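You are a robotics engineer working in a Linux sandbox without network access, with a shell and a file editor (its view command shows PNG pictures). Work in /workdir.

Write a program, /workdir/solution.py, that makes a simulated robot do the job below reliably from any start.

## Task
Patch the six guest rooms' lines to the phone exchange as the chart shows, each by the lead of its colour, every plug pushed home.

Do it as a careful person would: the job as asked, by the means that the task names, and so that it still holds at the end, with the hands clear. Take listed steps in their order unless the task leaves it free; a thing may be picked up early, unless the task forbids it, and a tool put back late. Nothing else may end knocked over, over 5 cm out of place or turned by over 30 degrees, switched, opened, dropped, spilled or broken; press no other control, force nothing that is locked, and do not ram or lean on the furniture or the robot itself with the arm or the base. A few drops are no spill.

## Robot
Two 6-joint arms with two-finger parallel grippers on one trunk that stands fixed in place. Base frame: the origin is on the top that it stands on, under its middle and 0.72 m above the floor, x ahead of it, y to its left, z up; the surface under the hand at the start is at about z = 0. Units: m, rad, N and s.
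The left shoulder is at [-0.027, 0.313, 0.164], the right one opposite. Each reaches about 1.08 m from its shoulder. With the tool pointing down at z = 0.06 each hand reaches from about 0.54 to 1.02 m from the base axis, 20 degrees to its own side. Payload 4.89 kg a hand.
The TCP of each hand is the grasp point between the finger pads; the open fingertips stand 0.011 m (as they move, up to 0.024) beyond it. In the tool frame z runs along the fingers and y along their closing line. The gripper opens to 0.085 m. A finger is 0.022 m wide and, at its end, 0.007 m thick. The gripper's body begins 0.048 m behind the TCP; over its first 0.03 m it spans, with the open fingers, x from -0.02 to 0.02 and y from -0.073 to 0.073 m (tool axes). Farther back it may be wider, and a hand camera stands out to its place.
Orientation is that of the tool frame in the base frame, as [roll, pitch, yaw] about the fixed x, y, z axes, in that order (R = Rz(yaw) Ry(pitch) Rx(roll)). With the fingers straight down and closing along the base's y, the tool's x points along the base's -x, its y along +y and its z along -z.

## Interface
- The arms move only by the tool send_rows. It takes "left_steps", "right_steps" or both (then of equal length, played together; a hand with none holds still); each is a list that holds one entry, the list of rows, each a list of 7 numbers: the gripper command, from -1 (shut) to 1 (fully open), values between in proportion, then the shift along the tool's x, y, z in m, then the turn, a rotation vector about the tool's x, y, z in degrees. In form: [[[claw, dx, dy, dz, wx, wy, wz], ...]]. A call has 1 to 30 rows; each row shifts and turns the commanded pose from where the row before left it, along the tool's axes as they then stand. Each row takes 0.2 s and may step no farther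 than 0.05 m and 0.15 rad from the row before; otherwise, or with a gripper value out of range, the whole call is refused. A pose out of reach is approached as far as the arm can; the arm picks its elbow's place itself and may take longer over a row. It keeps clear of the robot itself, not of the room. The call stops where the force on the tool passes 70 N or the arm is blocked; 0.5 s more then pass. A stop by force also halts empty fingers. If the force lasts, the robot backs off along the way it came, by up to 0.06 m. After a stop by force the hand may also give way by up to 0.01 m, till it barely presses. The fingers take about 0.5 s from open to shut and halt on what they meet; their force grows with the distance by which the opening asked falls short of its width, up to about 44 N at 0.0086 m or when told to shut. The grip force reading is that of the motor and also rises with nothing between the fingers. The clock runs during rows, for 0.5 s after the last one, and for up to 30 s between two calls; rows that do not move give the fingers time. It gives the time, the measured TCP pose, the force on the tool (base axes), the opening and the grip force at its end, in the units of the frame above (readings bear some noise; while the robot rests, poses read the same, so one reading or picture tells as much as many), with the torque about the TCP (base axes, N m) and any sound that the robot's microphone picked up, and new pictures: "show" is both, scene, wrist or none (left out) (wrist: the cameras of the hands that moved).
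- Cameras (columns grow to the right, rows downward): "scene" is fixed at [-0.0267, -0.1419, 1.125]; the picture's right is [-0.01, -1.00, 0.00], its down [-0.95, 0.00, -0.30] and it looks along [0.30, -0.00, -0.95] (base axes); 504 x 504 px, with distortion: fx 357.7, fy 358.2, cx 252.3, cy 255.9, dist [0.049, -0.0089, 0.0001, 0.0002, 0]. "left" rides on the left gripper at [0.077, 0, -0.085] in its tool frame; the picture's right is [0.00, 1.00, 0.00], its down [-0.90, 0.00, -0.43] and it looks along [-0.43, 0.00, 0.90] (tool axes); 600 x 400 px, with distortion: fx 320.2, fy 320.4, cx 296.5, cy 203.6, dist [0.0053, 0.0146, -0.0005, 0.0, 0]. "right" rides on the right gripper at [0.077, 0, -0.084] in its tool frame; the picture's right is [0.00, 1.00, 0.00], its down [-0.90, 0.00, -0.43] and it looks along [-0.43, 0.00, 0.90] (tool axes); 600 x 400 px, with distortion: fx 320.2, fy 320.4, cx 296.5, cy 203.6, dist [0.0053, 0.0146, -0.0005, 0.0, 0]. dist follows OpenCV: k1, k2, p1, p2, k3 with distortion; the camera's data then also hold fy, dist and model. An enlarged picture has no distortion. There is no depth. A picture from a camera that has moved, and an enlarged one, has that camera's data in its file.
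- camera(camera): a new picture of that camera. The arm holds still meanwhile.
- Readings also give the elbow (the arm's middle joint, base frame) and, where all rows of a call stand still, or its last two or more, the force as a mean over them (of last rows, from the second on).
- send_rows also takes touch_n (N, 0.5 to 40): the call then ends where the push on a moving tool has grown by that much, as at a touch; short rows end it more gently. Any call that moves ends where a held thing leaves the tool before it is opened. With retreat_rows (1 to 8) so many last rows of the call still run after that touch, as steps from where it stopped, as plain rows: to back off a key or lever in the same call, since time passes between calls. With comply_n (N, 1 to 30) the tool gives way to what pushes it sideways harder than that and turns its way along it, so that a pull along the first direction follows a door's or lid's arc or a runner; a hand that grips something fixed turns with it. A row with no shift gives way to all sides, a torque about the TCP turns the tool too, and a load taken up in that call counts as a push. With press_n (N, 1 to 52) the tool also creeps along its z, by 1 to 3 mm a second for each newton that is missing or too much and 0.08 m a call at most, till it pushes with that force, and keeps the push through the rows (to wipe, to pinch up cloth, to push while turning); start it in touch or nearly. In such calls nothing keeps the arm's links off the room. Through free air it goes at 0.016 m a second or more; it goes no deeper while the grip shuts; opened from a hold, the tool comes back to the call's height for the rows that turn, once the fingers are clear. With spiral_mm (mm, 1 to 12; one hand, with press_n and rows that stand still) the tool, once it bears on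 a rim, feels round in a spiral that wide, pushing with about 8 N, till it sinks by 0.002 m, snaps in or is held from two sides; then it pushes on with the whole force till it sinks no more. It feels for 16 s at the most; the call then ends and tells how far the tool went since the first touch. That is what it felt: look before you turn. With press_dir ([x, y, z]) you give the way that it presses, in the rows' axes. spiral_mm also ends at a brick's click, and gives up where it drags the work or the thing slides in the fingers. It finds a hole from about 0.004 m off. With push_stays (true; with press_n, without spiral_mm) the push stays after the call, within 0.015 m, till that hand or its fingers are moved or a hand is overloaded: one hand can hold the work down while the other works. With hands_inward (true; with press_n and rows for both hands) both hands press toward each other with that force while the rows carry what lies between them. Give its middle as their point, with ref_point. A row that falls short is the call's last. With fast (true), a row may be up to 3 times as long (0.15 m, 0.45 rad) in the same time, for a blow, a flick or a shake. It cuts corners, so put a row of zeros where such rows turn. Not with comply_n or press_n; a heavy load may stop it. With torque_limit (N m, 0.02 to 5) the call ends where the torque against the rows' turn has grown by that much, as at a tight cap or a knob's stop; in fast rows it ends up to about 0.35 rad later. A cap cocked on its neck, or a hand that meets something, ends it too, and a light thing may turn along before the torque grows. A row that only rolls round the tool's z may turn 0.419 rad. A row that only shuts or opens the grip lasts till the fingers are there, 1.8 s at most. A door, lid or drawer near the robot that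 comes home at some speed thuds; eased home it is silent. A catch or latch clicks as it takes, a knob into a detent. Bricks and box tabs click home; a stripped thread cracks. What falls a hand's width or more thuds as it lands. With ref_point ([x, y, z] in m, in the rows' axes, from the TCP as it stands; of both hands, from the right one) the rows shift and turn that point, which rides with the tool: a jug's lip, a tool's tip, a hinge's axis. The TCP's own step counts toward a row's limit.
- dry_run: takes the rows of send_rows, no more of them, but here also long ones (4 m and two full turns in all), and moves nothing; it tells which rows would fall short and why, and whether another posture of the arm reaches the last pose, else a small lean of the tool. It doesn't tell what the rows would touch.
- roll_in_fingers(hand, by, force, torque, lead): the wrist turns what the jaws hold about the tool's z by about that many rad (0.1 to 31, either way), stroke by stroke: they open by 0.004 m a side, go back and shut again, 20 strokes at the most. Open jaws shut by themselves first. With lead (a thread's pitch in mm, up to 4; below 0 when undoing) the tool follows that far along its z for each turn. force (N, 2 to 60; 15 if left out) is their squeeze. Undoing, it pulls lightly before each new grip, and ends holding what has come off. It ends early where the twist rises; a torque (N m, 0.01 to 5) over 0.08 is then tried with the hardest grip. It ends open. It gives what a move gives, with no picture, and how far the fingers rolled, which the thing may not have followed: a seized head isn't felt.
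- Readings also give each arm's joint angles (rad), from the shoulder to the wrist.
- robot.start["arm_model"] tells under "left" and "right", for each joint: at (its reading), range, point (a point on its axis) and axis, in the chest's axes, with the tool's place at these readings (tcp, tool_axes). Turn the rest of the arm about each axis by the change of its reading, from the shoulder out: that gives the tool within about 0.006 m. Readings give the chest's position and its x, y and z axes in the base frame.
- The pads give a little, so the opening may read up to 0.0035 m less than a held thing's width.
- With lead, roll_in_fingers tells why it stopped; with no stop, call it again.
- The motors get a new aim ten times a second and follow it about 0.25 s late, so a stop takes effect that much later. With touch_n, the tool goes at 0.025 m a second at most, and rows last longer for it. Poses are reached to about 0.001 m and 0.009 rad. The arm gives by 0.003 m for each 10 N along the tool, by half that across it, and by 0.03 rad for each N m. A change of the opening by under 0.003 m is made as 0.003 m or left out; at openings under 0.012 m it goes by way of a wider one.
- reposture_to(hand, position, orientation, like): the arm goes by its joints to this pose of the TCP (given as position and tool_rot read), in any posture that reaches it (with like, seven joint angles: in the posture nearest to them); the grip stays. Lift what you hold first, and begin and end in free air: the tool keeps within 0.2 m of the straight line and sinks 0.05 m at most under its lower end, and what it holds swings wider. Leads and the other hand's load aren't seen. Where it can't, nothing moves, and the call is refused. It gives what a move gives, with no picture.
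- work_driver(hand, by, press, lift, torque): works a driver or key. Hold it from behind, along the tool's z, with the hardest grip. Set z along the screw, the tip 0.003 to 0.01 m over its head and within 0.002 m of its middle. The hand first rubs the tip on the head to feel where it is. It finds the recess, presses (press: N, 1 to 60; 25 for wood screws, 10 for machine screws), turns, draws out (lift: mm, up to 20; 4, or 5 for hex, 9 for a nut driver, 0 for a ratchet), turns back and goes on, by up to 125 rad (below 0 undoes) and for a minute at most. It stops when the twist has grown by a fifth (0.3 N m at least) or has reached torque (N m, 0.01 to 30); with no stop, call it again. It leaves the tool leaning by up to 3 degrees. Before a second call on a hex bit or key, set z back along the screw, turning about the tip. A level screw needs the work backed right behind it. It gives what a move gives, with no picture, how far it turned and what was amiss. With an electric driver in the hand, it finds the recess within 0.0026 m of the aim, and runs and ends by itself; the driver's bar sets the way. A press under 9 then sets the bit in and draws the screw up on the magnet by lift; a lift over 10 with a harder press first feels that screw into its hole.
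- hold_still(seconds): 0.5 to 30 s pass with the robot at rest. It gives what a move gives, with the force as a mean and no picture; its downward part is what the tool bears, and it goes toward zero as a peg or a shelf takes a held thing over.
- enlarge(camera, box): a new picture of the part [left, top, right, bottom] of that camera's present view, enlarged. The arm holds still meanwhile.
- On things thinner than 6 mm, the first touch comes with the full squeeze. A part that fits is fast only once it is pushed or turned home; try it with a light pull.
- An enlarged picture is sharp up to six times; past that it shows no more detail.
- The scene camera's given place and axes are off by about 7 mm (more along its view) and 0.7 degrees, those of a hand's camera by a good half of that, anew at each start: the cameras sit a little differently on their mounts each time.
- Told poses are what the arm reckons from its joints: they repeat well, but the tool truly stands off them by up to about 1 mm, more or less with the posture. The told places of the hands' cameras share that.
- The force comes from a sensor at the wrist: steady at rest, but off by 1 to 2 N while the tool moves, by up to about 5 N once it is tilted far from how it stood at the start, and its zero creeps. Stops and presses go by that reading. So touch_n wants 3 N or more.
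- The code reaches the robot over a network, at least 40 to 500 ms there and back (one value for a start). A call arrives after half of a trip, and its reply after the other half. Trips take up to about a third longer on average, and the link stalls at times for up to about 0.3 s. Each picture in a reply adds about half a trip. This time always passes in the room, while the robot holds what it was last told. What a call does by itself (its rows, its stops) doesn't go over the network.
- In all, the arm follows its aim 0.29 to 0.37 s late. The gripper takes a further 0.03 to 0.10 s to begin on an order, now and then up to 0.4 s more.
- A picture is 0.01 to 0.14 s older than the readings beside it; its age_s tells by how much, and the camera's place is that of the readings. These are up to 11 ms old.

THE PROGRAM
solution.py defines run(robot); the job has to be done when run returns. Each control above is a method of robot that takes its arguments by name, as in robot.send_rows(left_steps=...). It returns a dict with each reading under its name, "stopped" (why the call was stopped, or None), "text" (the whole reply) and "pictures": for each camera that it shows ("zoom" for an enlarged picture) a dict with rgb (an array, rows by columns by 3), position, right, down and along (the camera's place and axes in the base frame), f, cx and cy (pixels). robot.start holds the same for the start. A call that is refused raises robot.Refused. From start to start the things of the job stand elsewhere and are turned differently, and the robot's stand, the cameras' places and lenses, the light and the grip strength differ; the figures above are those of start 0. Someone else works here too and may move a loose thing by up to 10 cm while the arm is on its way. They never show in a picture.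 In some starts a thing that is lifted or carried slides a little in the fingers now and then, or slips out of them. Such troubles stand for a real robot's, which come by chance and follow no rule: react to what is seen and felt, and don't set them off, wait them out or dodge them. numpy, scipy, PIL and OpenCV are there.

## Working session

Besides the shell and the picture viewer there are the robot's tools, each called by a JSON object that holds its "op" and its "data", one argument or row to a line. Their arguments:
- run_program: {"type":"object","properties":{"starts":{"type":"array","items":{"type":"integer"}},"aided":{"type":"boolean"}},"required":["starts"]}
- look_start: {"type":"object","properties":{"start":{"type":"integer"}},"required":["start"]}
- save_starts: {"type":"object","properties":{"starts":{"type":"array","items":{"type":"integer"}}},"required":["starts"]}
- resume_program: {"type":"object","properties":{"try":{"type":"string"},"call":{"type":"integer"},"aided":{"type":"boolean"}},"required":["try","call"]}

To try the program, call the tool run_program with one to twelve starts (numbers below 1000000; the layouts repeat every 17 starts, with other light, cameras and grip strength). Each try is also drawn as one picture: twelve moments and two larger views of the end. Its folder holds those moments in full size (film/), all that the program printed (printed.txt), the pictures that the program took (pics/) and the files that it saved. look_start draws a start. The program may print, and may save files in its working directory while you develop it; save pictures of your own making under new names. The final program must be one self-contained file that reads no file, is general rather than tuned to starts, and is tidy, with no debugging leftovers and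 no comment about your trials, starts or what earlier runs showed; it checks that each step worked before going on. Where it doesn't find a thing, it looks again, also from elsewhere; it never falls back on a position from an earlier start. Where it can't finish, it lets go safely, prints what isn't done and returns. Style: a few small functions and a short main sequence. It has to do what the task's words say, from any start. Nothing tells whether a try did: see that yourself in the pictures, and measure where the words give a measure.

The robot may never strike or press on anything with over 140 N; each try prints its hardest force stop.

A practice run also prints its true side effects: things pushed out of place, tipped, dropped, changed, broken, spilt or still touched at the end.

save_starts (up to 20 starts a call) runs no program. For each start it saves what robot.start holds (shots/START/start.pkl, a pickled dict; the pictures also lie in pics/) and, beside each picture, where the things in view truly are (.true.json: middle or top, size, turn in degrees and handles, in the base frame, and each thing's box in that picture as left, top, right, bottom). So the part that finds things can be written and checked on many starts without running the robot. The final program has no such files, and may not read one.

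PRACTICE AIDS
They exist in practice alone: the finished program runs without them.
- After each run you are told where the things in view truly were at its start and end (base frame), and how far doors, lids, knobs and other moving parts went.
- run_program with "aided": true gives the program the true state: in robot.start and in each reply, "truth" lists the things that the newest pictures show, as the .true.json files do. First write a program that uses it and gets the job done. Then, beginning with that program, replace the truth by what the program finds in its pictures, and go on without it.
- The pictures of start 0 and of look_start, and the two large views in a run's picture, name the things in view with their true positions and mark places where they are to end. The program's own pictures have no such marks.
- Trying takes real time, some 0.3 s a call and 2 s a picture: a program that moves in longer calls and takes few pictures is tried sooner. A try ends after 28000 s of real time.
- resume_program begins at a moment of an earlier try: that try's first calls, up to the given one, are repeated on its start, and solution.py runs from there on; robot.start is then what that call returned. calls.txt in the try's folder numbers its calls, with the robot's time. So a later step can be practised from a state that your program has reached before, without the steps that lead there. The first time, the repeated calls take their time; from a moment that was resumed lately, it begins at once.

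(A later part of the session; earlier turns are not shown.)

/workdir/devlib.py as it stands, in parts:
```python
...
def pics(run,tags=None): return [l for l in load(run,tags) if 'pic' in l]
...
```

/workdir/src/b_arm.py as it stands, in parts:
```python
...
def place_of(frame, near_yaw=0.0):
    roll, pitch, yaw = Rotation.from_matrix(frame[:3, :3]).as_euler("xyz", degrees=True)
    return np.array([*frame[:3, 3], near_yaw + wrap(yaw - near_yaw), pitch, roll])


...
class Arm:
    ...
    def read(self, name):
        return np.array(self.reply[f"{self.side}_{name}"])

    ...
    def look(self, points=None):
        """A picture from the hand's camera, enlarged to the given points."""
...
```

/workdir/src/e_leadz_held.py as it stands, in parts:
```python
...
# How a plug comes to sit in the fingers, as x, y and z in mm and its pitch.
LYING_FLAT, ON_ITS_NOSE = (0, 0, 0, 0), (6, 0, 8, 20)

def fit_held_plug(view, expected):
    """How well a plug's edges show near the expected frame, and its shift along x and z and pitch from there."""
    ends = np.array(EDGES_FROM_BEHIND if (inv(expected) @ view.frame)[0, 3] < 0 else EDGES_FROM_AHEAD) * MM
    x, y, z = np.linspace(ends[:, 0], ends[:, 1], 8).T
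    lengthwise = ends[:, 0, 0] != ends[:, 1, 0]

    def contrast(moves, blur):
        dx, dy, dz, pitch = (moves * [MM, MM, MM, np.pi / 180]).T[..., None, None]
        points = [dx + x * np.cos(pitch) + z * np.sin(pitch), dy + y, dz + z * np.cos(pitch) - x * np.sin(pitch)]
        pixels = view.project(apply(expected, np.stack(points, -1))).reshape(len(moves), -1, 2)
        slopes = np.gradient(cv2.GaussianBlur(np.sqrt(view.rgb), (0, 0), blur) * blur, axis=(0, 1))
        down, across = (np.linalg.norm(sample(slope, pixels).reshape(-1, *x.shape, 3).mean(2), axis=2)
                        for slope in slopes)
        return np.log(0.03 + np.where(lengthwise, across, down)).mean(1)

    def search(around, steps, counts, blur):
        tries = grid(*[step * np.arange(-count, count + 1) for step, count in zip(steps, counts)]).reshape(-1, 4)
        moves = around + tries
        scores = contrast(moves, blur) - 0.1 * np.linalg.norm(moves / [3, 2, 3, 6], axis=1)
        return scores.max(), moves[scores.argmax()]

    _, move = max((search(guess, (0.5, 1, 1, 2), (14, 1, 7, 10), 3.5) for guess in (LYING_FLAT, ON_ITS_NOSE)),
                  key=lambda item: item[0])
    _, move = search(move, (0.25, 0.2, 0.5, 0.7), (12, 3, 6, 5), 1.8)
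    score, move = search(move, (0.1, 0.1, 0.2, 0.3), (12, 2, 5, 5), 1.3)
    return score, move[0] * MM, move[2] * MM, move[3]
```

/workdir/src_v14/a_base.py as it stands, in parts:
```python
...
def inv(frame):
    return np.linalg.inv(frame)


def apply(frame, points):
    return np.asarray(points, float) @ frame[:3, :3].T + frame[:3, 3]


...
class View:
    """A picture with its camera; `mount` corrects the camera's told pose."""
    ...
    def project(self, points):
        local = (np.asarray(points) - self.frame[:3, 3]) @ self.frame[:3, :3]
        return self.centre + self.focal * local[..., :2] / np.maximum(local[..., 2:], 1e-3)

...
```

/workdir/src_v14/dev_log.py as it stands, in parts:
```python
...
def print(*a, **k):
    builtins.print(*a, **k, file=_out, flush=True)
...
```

```bash
cd /workdir && sed -n 400,800p src/g_work.py; cat src/dev_log.py
```

```text
    for seat in desk.seats(plug.colour):
        slack = span - cord_needed(desk, seat, spot[:3, 3])
        cost += 70 * abs(slack) if shape else 40 * max(0, -slack)
    for twin in other_plugs(desk, plug):
        if twin.colour == plug.colour:
            beside, moved = apply(inv(lying), [twin.frame[:3, 3], spot[:3, 3]])[:, 1]
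            cost += 30 * max(0, spread - (beside - moved) * np.sign(beside))
    return cost


def other_plugs(desk, plug):
    return [other for other in desk.overview.plugs if other.is_clear and apart(other.frame, plug.frame) > 0.012]


def free_spots(desk, grasp, jacks, shape):
    """Costs and frames of the spots in the open to which a plug could be moved.

    A cord that is pushed back or bent aside arches up and tips its plug over. So the spots fan out
    from a point on the cord, and those that draw it a little straighter cost least.
    """
    plug, lying = grasp.plug, grasp.frame @ inv(grasp.grip)
    lying = pose((*lying[:2, 3], PLUG_LEVEL), yaw_of(lying))
    solids = [*desk.solids, *CAMERA_POLE, *(other.solid for other in other_plugs(desk, plug))]
    for pull, swing in itertools.product(np.arange(-0.16, 0.25, 0.02), np.arange(-96, 97, 8)):
        pivot = lying @ pose((min(pull, 0) - LIFTED_CORD, 0, 0), swing)
        spot = pivot @ pose((max(pull, 0) + LIFTED_CORD, 0, 0), swing / 4)
        around = apply(spot, block(np.arange(-35, 36, 5), np.arange(-24, 25, 3), [0]) * MM)
        room, tail = clearance(around, solids), apply(spot, block([-0.12, -0.09, -0.06], [0], [0]))
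        x, y, _ = desk.local(spot[:3, 3])
        if (room < 0.01 or desk.over_boxes(around).any() or clearance(tail, desk.solids) < 0
                or spot[0, 3] < DESK_FRONT + 0.1 or abs(y) > DESK_HALF_WIDTH - 0.12
                or min(np.linalg.norm(spot[:2, 3] - arm.base) for arm in desk.arms) < 0.14):
            continue
        labels = desk.overview.label_at(around)
        cost = 25 * np.mean(labels < BARE) - 21 * np.mean(labels == plug.colour) + 1.5 * np.mean(labels == HIDDEN)
        cost += 25 * max(0, 0.02 - pull) + 4 * max(0, pull) + (swing / 50) ** 2 + strain(desk, plug, lying, spot, shape)
        cost += 30 * max(0, 0.04 - room) + 8 * max(0, x - 0.17, -0.22 - x, abs(y) - 0.48)
        yield cost + unhandiness(desk, spot, jacks) + 0.5 * desk.tries_near(spot, 0.03), spot


def ways_to_lay(desk, grasp, spots, gap):
    """The spot and the hand's place for each way to lay a plug down, the best first."""
    options = [(cost + abs(roll) / 30, roll, spot) for cost, spot in spots for roll in (0, 20, -20)]
    arm, offered = grasp.arm, []
    for _, roll, spot in sorted(options, key=lambda option: option[0]):
        frame = spot @ pose(roll=roll) @ grasp.grip
        frame = shift(z=1 * MM) @ off_table(frame, gap) @ frame
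        place, spine = arm.place_for(frame), apply(frame, np.linspace((0, 0, 0), WRIST, 5))
        if (arm.radius(frame) > 0.24 and abs(place[3] - arm.place_for(grasp.frame)[3]) < 200
                and cdist(spine[:, :2], [(0, 0), *(each.base for each in desk.arms)]).min() > 0.14
                and not any(roll == other_roll and apart(spot, other) < 0.03 for other, other_roll in offered)
                and all(has_room(desk, arm, frame @ shift(z=back), gap) for back in (0, 0.015))):
            offered.append((spot, roll))
            arm.roll = f'{_:.1f} {roll}'  # DEV
            yield spot, place


def lay_down(desk, grasp, jacks, shapes):
    """Lay the plug where it can be taken anew; if its cord had tipped it, give the lead the next shape."""
    arm, gap = grasp.arm, CORD_GAP if grasp.by_cord else WIDE_GAP
    flat = abs(arm.read("finger_gap") - NOSE_WIDTH) < 0.7 * MM if grasp.by_nose else holds_flat(grasp)
    tipped = bool(grasp.jack) or not (grasp.by_cord or flat)
    spots = free_spots(desk, grasp, jacks, next(shapes) if tipped else None)
    for spot, place in itertools.islice(ways_to_lay(desk, grasp, spots, gap), 25):
        if carry(desk, grasp, at_level(place, CARRY_LEVEL), [place]):
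            print('  lay', arm.roll, (desk.local(spot[:3, 3]) * 1e3).round(), round(yaw_of(spot)), 'TIPPED' * tipped)  # DEV
            lower(arm, place)
            peek(grasp, spot)  # DEV
            let_go(arm, gap)
            desk.straighten(arm)
            desk.last_seen[grasp.plug.colour] = spot[:3, 3]
            return
    raise Trouble("no free spot is in reach")


def hoist(desk, grasp):
    """Raise a cord that is held far from its plug until the plug trails near; tells whether that was done."""
    arm, start, length = grasp.arm, grasp.arm.aim, apart(grasp.frame, grasp.plug.frame)
    high = at_level(start, min(1.3 * length, 0.33))
    for seat in desk.seats(grasp.plug.colour):
        way = high[:3] - seat
        high[:3] = seat + way * np.linalg.norm(grasp.frame[:3, 3] - seat) / np.linalg.norm(way)
    places = round_base(arm, [start, high, start])
    if length < 0.12 or not (grasp.by_cord and desk.is_free(arm, places) and arm.can_reach(*places)):
        return False
    print('  hoist', round(length, 2), (desk.local(high[:3]) * 1e3).round())  # DEV
    arm.go_or_return(*places, step=0.02, touch_n=GENTLE)
    desk.last_seen[grasp.plug.colour] = (grasp.frame[:3, 3] + grasp.plug.frame[:3, 3]) / 2
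    set_down(desk)
    return True


def take_over(desk, options):
    """Shut the fingers on a plug that the other hand holds out; the grasp that got it flat, or None."""
    for grasp in options:
        arm, place = grasp.arm, grasp.arm.place_for(grasp.frame)
        hover = place_of(grasp.frame @ HOVER, place[3])
        desk.working.add(arm)
        arm.gap = grasp.gap
        if desk.travel(arm, hover, [place]):
            if lower(arm, place):
                arm.set_gap(0)
                print('  over', arm.read("finger_gap"), arm.read("ft_force"))  # DEV
                if holds_flat(grasp):
                    return replace(grasp, frame=grasp.plug.frame @ grasp.grip)
                arm.set_gap(grasp.gap)
            arm.go(hover, step=5 * MM, touch_n=GENTLE)
            break
    return None


def hand_over(desk, grasp, jack):
    """Right a tipped plug by passing it to the other hand; the grasp that holds it afterwards."""
    giver = grasp.arm
    for frame, options in meetings(desk, grasp, jack):
        giving = giver.place_for(frame)
        drawn_back = place_of(frame @ HOVER, giving[3])
        upright = desk.in_lane(giving * [1, 1, 1, 1, 1, 0], LANES[-1], CARRY_LEVEL)
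        lift_over(desk, grasp, upright)
        if not carry(desk, grasp, upright, [giving, drawn_back]):
            continue
        if giver.go(giving, step=0.01, touch_n=GENTLE) and holds(grasp) and (taken := take_over(desk, options)):
            giver.set_gap(CORD_GAP)
            giver.go(drawn_back, step=5 * MM, touch_n=GENTLE)
            desk.use(taken.arm)
            above, _ = jack.approach(taken.arm, taken.grip)
            taken.arm.go(at_level(above, TRAVEL_LEVEL), step=0.01, touch_n=GENTLE)
            print('  handed')  # DEV
            return taken
        desk.use(giver)
        giver.go(upright, step=0.01, touch_n=GENTLE)
        print('  NOT HANDED')  # DEV
    return grasp


def set_down(desk):
    """Lower whatever a hand still holds until it rests, and let go."""
    for arm in desk.arms:
        if arm.gap == 0:
            if arm.read("finger_gap") > 1 * MM and arm.aim[2] > 0.02:
                lower(arm, at_level(arm.aim, 0.012))
            let_go(arm)
            desk.straighten(arm)


# ---------------------------------------------------------------- plugging in

# A plug that missed its jack may have turned in the fingers, so that its cord would kink on the table.
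MAY_HANG_LOWER = shift(z=0.02)


def measure_grip(desk, grasp):
    """Look how the plug really sits in the fingers, and correct the grasp; the fit's score and the plug's pitch."""
    arm = grasp.arm
    expected = arm.frame @ inv(grasp.grip)
    arm.robot.tag = 'held'  # DEV
    score, x, z, pitch = fit_held_plug(arm.look(apply(expected, [(-0.034, 0, 0), (0.04, 0, 0)])), expected)
    arm.robot.note(grip=grasp.grip, colour=grasp.plug.colour)  # DEV
    print(f'  held {score:.2f} x {x / MM:.1f} z {z / MM:.1f} pitch {pitch:.1f} gap', arm.read("finger_gap"), arm.robot.error(Plug(grasp.plug.colour, expected, 0, None)))  # DEV
    grasp.grip = inv(pose((x, 0, z), pitch=pitch)) @ grasp.grip
    desk.pitches[-1] = place_of(grasp.frame @ inv(grasp.grip))[4]
    return score, pitch


def aimed_grip(desk, grasp):
    """The grip by which to aim the held plug at its jack, or None if it is pitched too far or shows too poorly.

    With each new grasp, a poorer picture will do.
    """
    arm, jack, nose = grasp.arm, grasp.jack, shift(NOSE_TIP - 3 * MM)
    score, pitch = measure_grip(desk, grasp)
    if pitch < -8 or score < -0.2 - 0.1 * len(desk.pitches):
        return None
    for slant in np.clip([0, pitch / 2, pitch], -6, 6):
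        grip = nose @ pose(pitch=slant) @ inv(nose) @ grasp.grip
        if (grip[2, 2] > 0.955 and desk.room(arm, jack.frame(arm) @ grip, FLAT) > 0.5 * MM
                and arm.can_reach(*jack.approach(arm, grip))):
            return grip
    return None


def push(arm, jack, grip, depth):
    """Aim the nose so deep into the jack; how deep it got and how hard it is pushed."""
    arm.move(place_of(jack.frame(arm, depth) @ grip, arm.aim[3]), step=2 * MM)
    reached = (inv(jack.frame(arm, 0)) @ arm.frame @ inv(grip))[0, 3]
    print(f'    push {depth / MM:.1f} -> {reached / MM:.1f}', arm.read("ft_force"), arm.heard)  # DEV
    return reached, -arm.read("ft_force") @ jack.frame(arm)[:3, 0]


def push_home(arm, jack, grip):
    """Push harder and harder until the plug snaps in, then ease off."""
    for depth in (20 * MM, 24 * MM, 28 * MM):
        reached, force = push(arm, jack, grip, depth)
        if "snap" in arm.heard or reached < 4 * MM or force > 52:
            break
    push(arm, jack, grip, reached)
    return "snap" in arm.heard


def find_mouth(arm, jack, grip):
    """Feel for the jack's mouth with light pushes; the grip with which the nose has gone in, or None."""
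    for y, z in np.array([(0, 0), (0, -1.7), (0, 1.7), (1.5, 0), (-1.5, 0), (0, -3.4), (0, 3.4)]) * MM:
        aimed = shift(0, y, z) @ grip
        _, idle = push(arm, jack, aimed, -3 * MM)
        if arm.read("finger_gap") < 12.5 * MM:
            break
        _, force = push(arm, jack, aimed, 6 * MM)
        if force - idle < 12 and push(arm, jack, aimed, 11 * MM)[0] > 4.5 * MM:
            print(f'  mouth {y / MM:.1f} {z / MM:.1f}')  # DEV
            return aimed
        push(arm, jack, aimed, -3 * MM)
    return None


def insert(arm, jack, grip):
    """Push the plug home from in front of its jack; if it does not snap in, draw it out again."""
    aimed = find_mouth(arm, jack, grip)
    if aimed is not None:
        if push_home(arm, jack, aimed):
            print('  in at')  # DEV
            return True
        push(arm, jack, aimed, -3 * MM)
    print('  NOT IN')  # DEV
    return False


def plug_in(desk, grasp):
    """Take the held plug to its jack and push it home; tells whether this grasp allowed that."""
    arm, jack = grasp.arm, grasp.jack
    above, front = jack.approach(arm, grasp.grip)
    if holds_flat(grasp):
        lift_over(desk, grasp, above)
    if not (holds_flat(grasp) and carry(desk, grasp, above, [front])):
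        return False
    grip = aimed_grip(desk, grasp)
    if grip is None:
        return False
    above, front = jack.approach(arm, grip)
    if arm.go(above) and lower(arm, front) and insert(arm, jack, grip):
        let_go(arm)
        return True
    rise(arm)
    grasp.grip = MAY_HANG_LOWER @ grasp.grip
    return False


def connect(desk, colour, jacks):
    """Put a loose plug of this colour into one of the jacks, laying it down and taking it anew as needed."""
    desk.tried, desk.pitches, shapes = [], [], itertools.cycle(LEAD_SHAPES)
    for _ in range(16):
        if desk.arms[0].robot.moves > CAP or desk.arms[0].robot.n > 2 * CAP: break  # DEV
        plugs = []
        try:
            print(f'{COLOURS[colour]} -> {jacks[0]}  call {desk.arms[0].robot.n} t {desk.arms[0].robot.state["time"]}')  # DEV
            plugs = loose_plugs(desk, colour)
            desk.overview = plugs[0].sight
            grasp = hover_over(desk, plugs, jacks)
            take(desk, grasp)
            if grasp.by_nose and holds_on_side(grasp):
                grasp = hand_over(desk, grasp, jacks[0])
            if grasp.jack in jacks[1:]:
                tow(desk, grasp)
            if grasp.jack and plug_in(desk, grasp):
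                seat = grasp.jack.frame(grasp.arm)[:3, 3]
                trail = grasp.plug.frame[:3, 3] - seat
                desk.last_seen[colour] = seat + trail * min(1, 0.22 / np.linalg.norm(trail)) - [0.03, 0, 0]
                desk.seat(grasp.jack)
                print('  OTHER JACK' * (grasp.jack != jacks[0]))  # DEV
                return True
            if not hoist(desk, grasp):
                lay_down(desk, grasp, jacks, shapes)
        except Trouble as trouble:
            print(f"Trying the {COLOURS[colour]} lead again: {trouble}.")
            desk.tried += [plug.frame for plug in plugs]
            set_down(desk)
    return False


def patch(desk, colour):
    """Connect a lead's two ends, by preference first at the box on whose side it lies."""
    side = desk.local(desk.last_seen.get(colour, desk.middle[:3, 3]))[1]
    jacks = [jack for jack in ALL_JACKS[::1 if side > 0 else -1] if desk.wanted[jack] == colour and desk.hands[jack]]
    while (empty := [jack for jack in jacks if jack not in desk.seated]) and connect(desk, colour, empty):
        pass


# ---------------------------------------------------------------- checking and finishing

def press_again(desk, jack, depth):
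    """Take hold of a plug that sits only so deep in its jack, and push it home."""
    for arm, grip in desk.hands[jack]:
        desk.use(arm)
        arm.gap = NARROW_GAP
        above, around = jack.approach(arm, grip, depth)
        if desk.travel(arm, above, [around]):
            if lower(arm, around):
                arm.set_gap(0)
                push_home(arm, jack, grip)
                arm.set_gap(NARROW_GAP)
            rise(arm)
            return


def inspect(desk):
    """Look at the jacks from straight above; how deep the plug sits in each that has its colour."""
    depths = {}
    for box in (GUESTS, EXCHANGE):
        sight = desk.survey(apply(desk.arms[0].boxes[box], (-2 * MM, 0, 0)), 0.095, 0.3, STRAIGHT_DOWN)
        arm = next(iter(desk.working))
        for jack in [jack for jack in ALL_JACKS if jack.box == box]:
            seat = jack.frame(arm)
            if sight and sight.view.shows(apply(seat, [*BODY, *BOOT])).all():
                plug = sight.fit_plug(desk.wanted[jack], seat[:3, 3], [yaw_of(seat)])
                x, y, _ = (inv(seat) @ plug.frame)[:3, 3]
                print('inspect', jack, COLOURS[plug.colour], round(plug.score, 2), round(x / MM, 1), round(y / MM, 1))  # DEV
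                if plug.score > (0.15 if jack in desk.seated else 0.65) and abs(y) < 5 * MM:
                    depths[jack] = HOME + x
            elif jack in desk.seated:
                depths[jack] = HOME
    return depths


def check_jacks(desk):
    """Push in any plug that stands out, and note which jacks are served."""
    depths = inspect(desk)
    doubtful = [jack for jack in depths if depths[jack] < HOME - 2 * MM or jack not in desk.seated]
    for jack in doubtful:
        print('PRESS AGAIN', jack, depths[jack])  # DEV
        press_again(desk, jack, min(depths[jack], HOME))
    if doubtful:
        depths = inspect(desk)
    desk.seated.clear()
    desk.standing_out = [jack for jack in depths if depths[jack] < HOME - 3.5 * MM]
    for jack in depths:
        desk.seat(jack)


def open_jacks(desk):
    return [jack for jack in ALL_JACKS if jack not in desk.seated or jack in desk.standing_out]


def finish(desk):
    """Let go of everything, take the hands away and say what is not done."""
    set_down(desk)
    for arm in list(desk.working):
        with contextlib.suppress(Trouble):
            desk.park(arm)
    for jack in open_jacks(desk):
        print(f"Not done: no plug is home in {jack}.")


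def run(robot):
    robot = Tap(robot)  # DEV
    desk = Desk(robot)
    robot.desk = desk  # DEV
    try:
        get_to_know(desk)
        order = order_leads(desk)
        for _ in range(3):
            for colour in order:
                patch(desk, colour)
            check_jacks(desk)
            if robot.moves > CAP or robot.n > 2 * CAP: break  # DEV
            if not open_jacks(desk):
                break
        desk.survey(apply(desk.middle, (-0.06, 0, 0)), 0.17)  # DEV
    except (Trouble, robot.Refused) as trouble:
        print(f"Giving up: {trouble}.")
    finally:
        finish(desk)
    print('LEFT', [str(j) for j in ALL_JACKS if j not in desk.seated], robot.n, robot.state['time'])  # DEV


import pickle, time, builtins
_out = open('out.txt', 'w')
np.set_printoptions(precision=4, suppress=True, linewidth=200)
def print(*a, **k):
    builtins.print(*a, **k, file=_out, flush=True)
class Tap:
    """Dev wrapper: logs calls and pictures."""
    def __init__(s, robot):
        s.r = robot; s.start = robot.start; s.Refused = robot.Refused; s.n = s.moves = 0; s.tag = ''; s.state = {k: v for k, v in robot.start.items() if k not in ('pictures', 'text')}
        s.f = open('log.pkl', 'wb'); s.truth = robot.start.get('truth'); s.desk = None; s.dry = open('dry.txt', 'w')
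    def note(s, **k):
        if s.f.tell() > 30e6 and 'pic' in k: s.f = open(f'log{s.n:05d}.pkl', 'wb')
        pickle.dump(dict(n=s.n, tag=s.tag, **k), s.f); s.f.flush()
    def error(s, plug):
        T = [t for t in s.truth or [] if COLOURS[plug.colour]+' phone' in t['name'] and 'yaw' in t]
        if not T: return ''
        t = min(T, key=lambda t: np.linalg.norm(t['centre'] - plug.frame[:3, 3]))
        return 'true ' + str((apply(inv(plug.frame), t['centre'])*1e3 - [4.8, 0, 0]).round(1)) + f" {t.get('tilt')}"
    def __getattr__(s, name):
        fn = getattr(s.r, name)
        def call(**k):
            o = fn(**k); s.n += 1; s.moves += name != 'dry_run'
            if 'time' in o: s.state = {a: v for a, v in o.items() if a not in ('pictures', 'text', 'truth')}
            if name in ('camera', 'enlarge'):
                p = dict(list(o['pictures'].values())[0]); s.truth = o.get('truth')
                p['rgb'] = cv2.imencode('.png', p['rgb'])[1]; x = {}
                if s.desk:
                    a = s.desk.arms[k['camera'] == 'right']
                    x = dict(mount=a.mount, boxes=a.boxes, tint=a.table_tint, hand=a.frame)
                s.note(pic=p, side=k['camera'], state=s.state, truth=o.get('truth'), **x); s.tag = ''
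            elif name == 'dry_run':
                if 'fall short' in o['text']: builtins.print(s.n, o['text'][:230], file=s.dry, flush=True)
            else:
                if o['stopped'] or 'out of reach' in o['text']:
                    print('   !!', s.n, [l[:200] for l in o['text'].split('\n') if 'stopped' in l or 'out of reach' in l])
                for l in o['text'].split('\n'):
                    if 'heard' in l and l.strip() != 'heard: snap': print('   !!', s.n, l)
            return o
        return call
CAP = 900
def meddle(desk, plugs, jacks, attempt): pass
def peek(grasp, spot): pass
```

```bash
cd /workdir && cp -r src src_v15a && cat hv.py t41.py && grep -n "held" runs/046*/out.txt && ls runs | tail -20
```

```text
from devlib import *
def overlay(l,fit=None):
    v=View(l['pic'],l['mount']); E=l['hand']@inv(l['grip']); im=v.rgb.astype(np.uint8).copy()
    s,x,z,p=fit or fit_held_plug(v,E)
    ends=np.array(EDGES_FROM_BEHIND if (inv(E)@v.frame)[0,3]<0 else EDGES_FROM_AHEAD)*MM
    for F,c in ((E,(0,255,0)),(E@pose((x,0,z),pitch=p),(0,255,255))):
        for e in ends:
            q=np.round(v.project(apply(F,e))*16).astype(int); cv2.line(im,tuple(q[0]),tuple(q[1]),c,1,cv2.LINE_AA,4)
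    return im,f"{l['n']} s{s:.2f} x{x/MM:.1f} z{z/MM:.1f} p{p:.1f} lean {place_of(l['grip'])[4]:.0f}"
if __name__=='__main__':
    R=[]
    for a in sys.argv[2:]:
        r,ns=a.split(':'); r=f"runs/{int(r.split('_')[0]):03d}_start{r.split('_')[1]}"; x,y=map(int,ns.split('-'))
        R+=[overlay(l) for l in pics(r,'held') if x<=l['n']<=y]
    c,w=map(int,sys.argv[1].split(',')); mont([r[0] for r in R],'v/a.png',c,w,w*2//3,[r[1] for r in R])
from devlib import *
from multiprocessing import Pool
def f(r):
    T=re.findall(r'held (\S+) x (\S+) z (\S+) pitch (\S+)',open(r+'/out.txt').read()); o=[]
    for l,t in zip(pics(r,'held'),T):
        t0=time.process_time(); s,x,z,p=fit_held_plug(View(l['pic'],l['mount']),l['hand']@inv(l['grip']))
        if abs(p-float(t[3]))>0.5 or abs(z/MM-float(t[2]))>.5: o.append(f"{r} {l['n']} {t} -> {s:.2f} {x/MM:.1f} {z/MM:.1f} {p:.1f}  {time.process_time()-t0:.1f}s")
    return o
cv2.setNumThreads(1)
with Pool(4) as P:
    for o in P.map(f,sorted(glob.glob('runs/04[34]_*'))):
        for q in o: print(q)
14:  held -0.38 x -7.5 z 1.9 pitch 6.3 gap 0.0152 
21:  held -0.49 x -1.2 z 5.6 pitch -7.6 gap 0.0152 
51:  held -0.65 x -3.3 z 5.9 pitch -1.4 gap 0.0149 
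57:  held 0.20 x -1.8 z 3.9 pitch -14.7 gap 0.0149 
63:  held 0.30 x -1.0 z 3.0 pitch -10.4 gap 0.0152 
70:  held 0.03 x -2.6 z 3.3 pitch -3.1 gap 0.0152 
76:  held 0.31 x 0.1 z 0.9 pitch 11.3 gap 0.0152 
043_start346
043_start348
043_start351
043_start352
043_start353
043_start354
044_start347
044_start349
044_start350
044_start355
044_start356
044_start365
044_start368
044_start369
044_start370
044_start371
044_start385
044_start387
045_start387
046_start387
```

```bash
cd /workdir && python3 - <<'E'
import re
p='src/e_leadz_held.py'; s=open(p).read()
s=s.replace("LYING_FLAT, ON_ITS_NOSE = (0, 0, 0, 0), (6, 0, 8, 20)","LYING_FLAT, ON_ITS_NOSE, NOSE_UP = (0, 0, 0, 0), (6, 0, 8, 20), (-2, 0, 5, -22)")
s=s.replace("""    _, move = max((search(guess, (0.5, 1, 1, 2), (14, 1, 7, 10), 3.5) for guess in (LYING_FLAT, ON_ITS_NOSE)),
                  key=lambda item: item[0])
""","""    rough = [search(guess, (0.5, 1, 1, 2), (14, 1, 7, 10), 3.5) for guess in (LYING_FLAT, ON_ITS_NOSE, NOSE_UP)]
    _, move = max(rough, key=lambda item: item[0])
""")
open(p,'w').write(s)
E
sh mk.sh; python3 hv.py 3,600 46_387:450-700; python3 t41.py
```

```text
unused meddle
runs/044_start385 724 ('-0.87', '7.7', '10.0', '17.6') -> -0.36 8.6 12.9 23.4  1.0s
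runs/044_start385 800 ('-0.72', '1.8', '-6.2', '3.0') -> -0.46 9.3 11.0 19.6  1.1s
runs/044_start385 825 ('-0.60', '8.6', '9.6', '20.6') -> -0.53 9.1 11.4 25.0  1.0s
runs/044_start385 891 ('-0.67', '8.1', '-0.3', '-2.0') -> -0.25 8.3 10.5 20.9  1.1s
runs/044_start385 932 ('-0.90', '7.9', '10.5', '22.2') -> -0.86 7.6 10.8 25.2  1.1s
runs/044_start385 960 ('-0.51', '8.3', '10.6', '20.8') -> -0.45 8.7 12.0 24.5  1.0s
runs/044_start385 1066 ('-0.48', '8.9', '10.8', '20.0') -> -0.39 9.3 12.4 23.7  1.0s
runs/044_start385 1094 ('-1.16', '5.8', '8.8', '13.0') -> -0.60 9.4 13.0 24.8  1.1s
runs/044_start385 1170 ('-1.43', '-2.0', '4.4', '-6.6') -> -0.88 -4.8 6.9 -39.4  1.0s
runs/044_start385 1193 ('-0.65', '8.0', '9.5', '24.3') -> -0.58 8.7 11.3 27.9  1.0s
runs/044_start385 1220 ('-0.96', '8.5', '5.8', '7.7') -> -0.33 9.1 12.4 22.4  1.0s
runs/044_start385 1269 ('-0.76', '8.4', '-0.1', '-2.4') -> -0.24 8.2 10.0 19.8  1.1s
runs/044_start385 1292 ('-1.41', '0.0', '6.3', '-10.0') -> -1.10 7.2 10.2 24.9  1.1s
runs/044_start385 1315 ('-1.12', '2.0', '-2.5', '0.8') -> -0.45 6.2 10.3 34.7  1.1s
runs/044_start385 1340 ('-0.58', '7.1', '9.3', '25.0') -> -0.50 7.6 11.0 29.8  1.1s
runs/044_start385 1389 ('-0.61', '9.1', '10.6', '20.1') -> -0.56 9.6 12.2 24.0  1.1s
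runs/044_start385 1457 ('-0.56', '8.1', '9.5', '25.0') -> -0.47 8.8 11.7 31.0  1.1s
runs/044_start385 1480 ('-1.53', '0.0', '6.0', '-1.3') -> -0.73 9.8 12.7 26.4  1.1s
runs/044_start385 1509 ('-1.51', '6.0', '9.5', '21.9') -> -0.57 10.6 14.7 37.2  1.1s
runs/044_start385 1532 ('-1.34', '-2.1', '5.1', '-8.0') -> -0.84 9.4 12.9 26.4  1.0s
runs/044_start385 1555 ('-0.70', '7.5', '10.0', '23.0') -> -0.49 8.4 12.5 29.3  1.0s
runs/044_start385 1578 ('-1.34', '4.8', '1.8', '0.0') -> -0.56 10.3 16.7 35.7  1.0s
```

View /workdir/v/a.png

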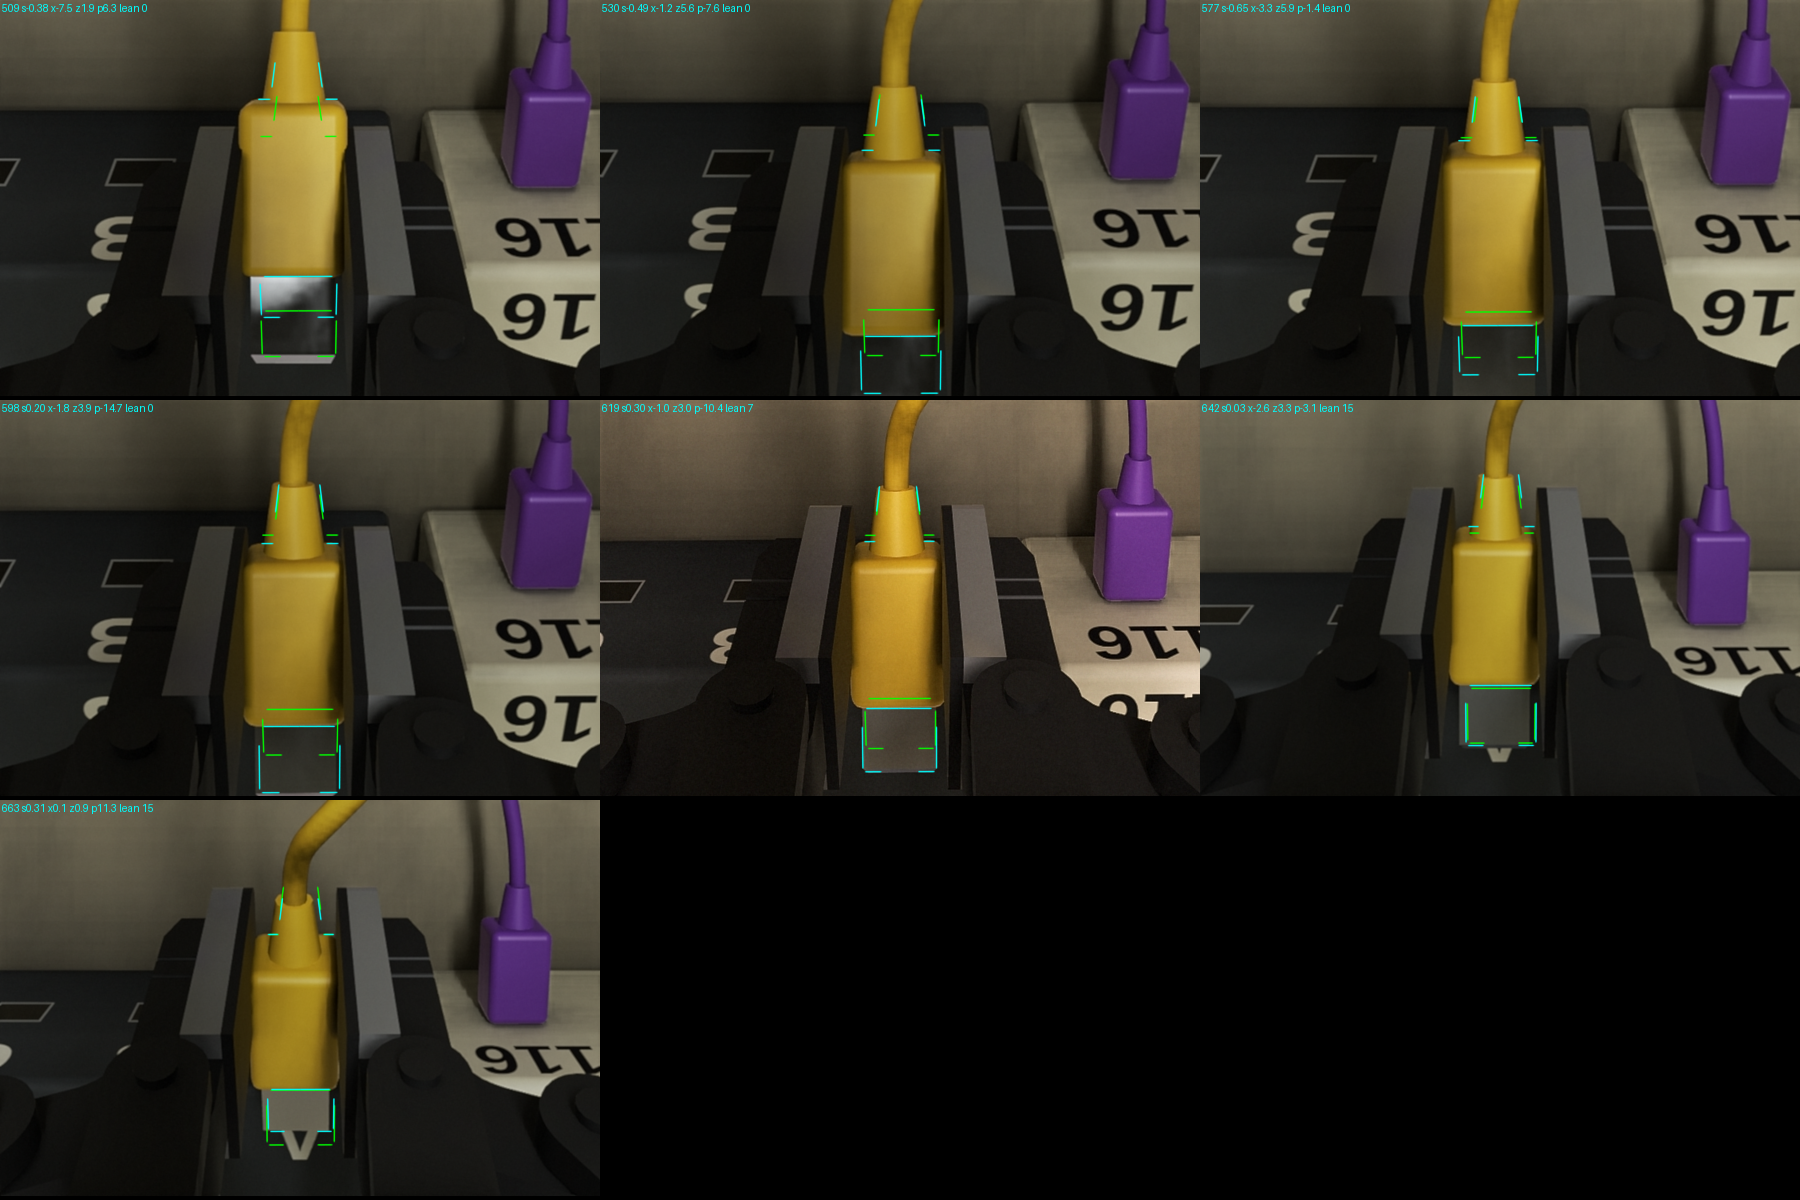

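```bash
cd /workdir && cp src_v15a/e_leadz_held.py src/ && sed -i 's/\[(-0.034, 0, 0), (0.04, 0, 0)\]/[(-0.032, 0, 0), (0.03, 0, 0.016)]/' src/g_work.py && grep -n "0.032, 0, 0" src/g_work.py && sh mk.sh && python3 - <<'E'
from devlib import *
for l in pics('runs/046_start387','held')[:1]+pics('runs/044_start350','held')[:12]:
    v=View(l['pic'],l['mount']); E=l['hand']@inv(l['grip'])
    print(v.size, v.project(apply(E,[(-0.034,0,0),(0.04,0,0),(-0.032,0,0),(0.03,0,0.016),(0.028,0,0),(0.036,0,-0.004)]))[:,1].round(), place_of(l['grip'])[3:].round())
E
```

```text
556:    score, x, z, pitch = fit_held_plug(arm.look(apply(expected, [(-0.032, 0, 0), (0.03, 0, 0.016)])), expected)
unused meddle
[600 396] [ -2. 396.  12. 436. 343. 360.] [0. 0. 0.]
[600 396] [  1. 398.  14. 424. 343. 364.] [0. 7. 0.]
[600 396] [ -1. 395.  13. 433. 343. 360.] [0. 0. 0.]
[600 396] [ -1. 394.  13. 431. 342. 359.] [0. 0. 0.]
[600 396] [ -0. 396.  12. 422. 341. 362.] [0. 7. 0.]
[600 396] [  2. 397.  16. 434. 345. 362.] [0. 0. 0.]
[600 396] [  2. 397.  15. 434. 345. 362.] [0. 0. 0.]
[600 396] [ -0. 396.  13. 433. 343. 360.] [0. 0. 0.]
[600 396] [  2. 398.  15. 436. 345. 362.] [0. 0. 0.]
[600 396] [  2. 398.  15. 436. 346. 363.] [0. 0. 0.]
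[600 396] [ -0. 397.  13. 435. 344. 361.] [0. 0. 0.]
[600 396] [  1. 397.  15. 435. 345. 362.] [0. 0. 0.]
[600 396] [  1. 396.  13. 422. 341. 362.] [0. 7. 0.]
```

```bash
cd /workdir && python3 - <<'E'
p='src/g_work.py'; s=open(p).read()
s=s.replace("""    score, x, z, pitch = fit_held_plug(arm.look(apply(expected, [(-0.032, 0, 0), (0.03, 0, 0.016)])), expected)
""","""    view = arm.look(apply(expected, [(-0.033, 0, 0), (0.04, 0, 0), (0.03, 0, 0.016)]))
    score, x, z, pitch = fit_held_plug(view, expected)
""")
open(p,'w').write(s)
E
python3 rs.py 044_start385 632 'patch(desk, RED)
finish(desk)'; grep -n "call 6[0-9][0-9]" runs/044_start385/out.txt
```

```text
unused meddle
[False, True, True, True, False, True, False, True, False, True, True, False]
116:red -> room 111  call 606 t 852.4
122:red -> room 111  call 632 t 947.2
128:red -> room 111  call 658 t 1043.9
133:red -> room 111  call 678 t 1092.9
```

{"op": "resume_program", "data": {
  "try": "044_start385",
  "call": 632
}}

```text
start 385: the program ran to its end; ended at 1749 s after 402 calls; force stops 0; side effects: none; picture: runs/047_start385/film.png
truly, at the start (base frame, m): red patch lead middle [0.253, -0.238, 0.003]; red phone plug middle [0.374, -0.211, 0.007], turned -81.0 degrees; red phone plug middle [0.379, -0.245, 0.007], turned -81.0 degrees; yellow patch lead middle [0.281, 0.539, 0.003]; yellow phone plug middle [0.403, 0.569, 0.007], turned -84.0 degrees; yellow phone plug middle [0.407, 0.535, 0.007], turned -84.0 degrees; blue patch lead middle [0.311, 0.488, 0.004]; blue phone plug middle [0.438, 0.5, 0.007], turned -88.0 degrees; blue phone plug middle [0.433, 0.466, 0.007], turned -90.0 degrees; white patch lead middle [0.16, -0.286, 0.003]; white phone plug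 middle [0.284, -0.264, 0.007], turned -87.0 degrees; white phone plug middle [0.285, -0.298, 0.007], turned -87.0 degrees; purple patch lead middle [0.287, 0.425, 0.003]; purple phone plug middle [0.412, 0.418, 0.007], turned -97.0 degrees; purple phone plug middle [0.407, 0.384, 0.007], turned -102.0 degrees; patch chart middle [0.469, 0.078, 0.133], turned -98.0 degrees
truly, at the end (base frame, m): red patch lead middle [0.159, -0.049, 0.015]; red phone plug middle [0.194, 0.087, 0.03], turned -90.0 degrees; red phone plug middle [0.274, -0.2, 0.012], turned -157.0 degrees; yellow patch lead middle [0.084, 0.229, 0.013]; yellow phone plug middle [0.195, 0.321, 0.03], turned -90.0 degrees; yellow phone plug middle [0.194, 0.123, 0.03], turned -90.0 degrees; green patch lead middle [0.12, 0.13, 0.028]; green phone plug middle [0.194, -0.021, 0.03], turned -91.0 degrees; green phone plug middle [0.194, 0.285, 0.03], turned -89.0 degrees; blue patch lead middle [0.083, 0.154, 0.011]; blue phone plug middle [0.195, 0.249, 0.03], turned -90.0 degrees; blue phone plug middle [0.194, 0.051, 0.03], turned -90.0 degrees; white patch lead middle [0.16, -0.286, 0.003]; white phone plug middle [0.284, -0.264, 0.007], turned -87.0 degrees; white phone plug middle [0.285, -0.298, 0.007], turned -87.0 degrees; purple patch lead middle [0.1, 0.125, 0.022]
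```

```bash
cd /workdir; cat runs/047_start385/out.txt | cut -c1-170; python3 hv.py 4,450 47_385:600-1100
```

```text
red -> room 111  call 635 t 948.3
  grasp right direct score 0.89 [   3. -279.    7.] [116. -15.   0.] 0.026000000000000002 
  took 0.0148 26.0

  held -0.55 x 7.5 z 9.0 pitch 23.0 gap 0.0148 
  lay 2.0 0 [ 125. -360.    7.] -44 TIPPED
red -> room 111  call 658 t 1043.7
  grasp right direct score 0.90 [  99. -323.    7.] [129. -15.   0.] 0.026000000000000002 
  took 0.0148 25.9

  held -0.19 x 6.5 z 7.7 pitch 21.6 gap 0.0148 
  lay 6.8 0 [ -10. -286.    7.] -81 TIPPED
red -> room 111  call 684 t 1137.9
Trying the red lead again: the plug is no longer there.
red -> room 111  call 690 t 1150.1
  grasp right pin score 0.87 [  12. -324.    7.] [-75.   0.   0.] 0.026000000000000002 
  took 0.0116 25.8
  lay 0.3 0 [  64. -315.    7.] -55 
red -> room 111  call 709 t 1191.3
Trying the red lead again: the plug is no longer there.
red -> room 111  call 715 t 1202.0
Trying the red lead again: the plug is no longer there.
red -> room 111  call 723 t 1223.3
Trying the red lead again: the plug is no longer there.
red -> room 111  call 729 t 1237.3
Trying the red lead again: the plug is no longer there.
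red -> room 111  call 740 t 1259.2
Trying the red lead again: the plug is no longer there.
red -> room 111  call 758 t 1284.0
Trying the red lead again: the plug is no longer there.
red -> room 111  call 779 t 1312.6
Trying the red lead again: the plug is no longer there.
red -> room 111  call 797 t 1341.5
Trying the red lead again: the plug is no longer there.
red -> room 111  call 824 t 1382.3
Trying the red lead again: the plug is no longer there.
red -> room 111  call 850 t 1429.2
  grasp left cord score 0.00 [-113. -136.    3.] [-122.    0.    0.] 0.018000000000000002 
  took 0.0024 25.9
   !! 968 ["stopped in row 15 (left hand): the force on the tool changed by as much as was asked; the commanded pose now lies on the row's line, as far along as the tool 
   !! 973 ["stopped in row 10 (left hand): the force on the tool changed by as much as was asked; the commanded pose now lies on the row's line, as far along as the tool 
Trying the red lead again: the lead did not come up in the fingers.
red -> room 111  call 976 t 1541.1
  grasp right direct score 0.89 [  24. -259.    9.] [132. -15. -10.] 0.02 
  took 0.0152 25.7

  held -0.40 x 6.5 z 8.7 pitch 22.0 gap 0.0152 
  lay 0.8 0 [ 150. -353.    7.] -41 TIPPED
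red -> room 111  call 1004 t 1641.5
  grasp right direct score 0.90 [ 112. -307.    7.] [133. -15.   0.] 0.026000000000000002 
  took 0.0148 26.2

  held -0.32 x 6.2 z 7.6 pitch 22.8 gap 0.0148 
  lay 4.3 0 [  69. -350.    7.] -77 TIPPED
Not done: no plug is home in room 111.
Not done: no plug is home in room 115.
Not done: no plug is home in exchange A.
Not done: no plug is home in exchange C.
Not done: no plug is home in exchange F.
```

View /workdir/v/a.png

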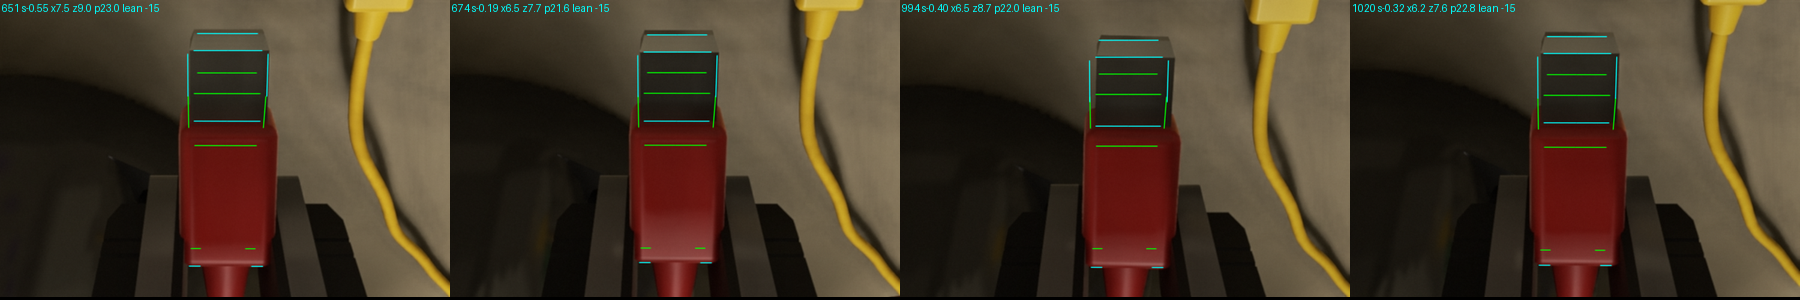

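```bash
cd /workdir && cat sv.py sh.py; python3 sv.py 4,450 47_385:684-800
```

```text
from devlib import *
# surveys only: sv.py cols,w run:a-b[/step]
o=sys.argv[1].split(','); ims=[]; lab=[]
for a in sys.argv[2:]:
    r,ns=a.split(':'); r=f"runs/{int(r.split('_')[0]):03d}_start{r.split('_')[1]}"; ns,st=(ns.split('/')+['1'])[:2]
    R=[(int(x.split('-')[0]),int(x.split('-')[-1])) for x in ns.split(',')]
    for l in [l for l in pics(r,'survey') if any(x<=l['n']<=y for x,y in R)][::int(st)]:
        ims.append(l['pic']['rgb']); lab.append(f"{r[14:]} {l['n']}")
mont(ims,'v/a.png',int(o[0]),int(o[1]),int(o[1])*2//3,lab); print(len(ims))
from devlib import *
# usage: sh.py cols,w[,L] run:n,n,n-m ...
o=sys.argv[1].split(','); ims=[]; lab=[]
for a in sys.argv[2:]:
    r,ns=a.split(':'); r=glob.glob(f"runs/{int(r.split('_')[0]):03d}_start{r.split('_')[1]}")[0]
    R=[(int(x.split('-')[0]),int(x.split('-')[-1])) for x in ns.split(',')]
    for l in pics(r):
        if any(x<=l['n']<=y for x,y in R):
            q=annotated(l)[:2 if len(o)>2 else 1]; ims+=q; lab+=[f"{r[5:]} {l['n']} {l['tag']} {l['side']}"]*len(q)
mont(ims,'v/a.png',int(o[0]),int(o[1]),int(o[1])*2//3,lab); print(len(ims))
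20
```

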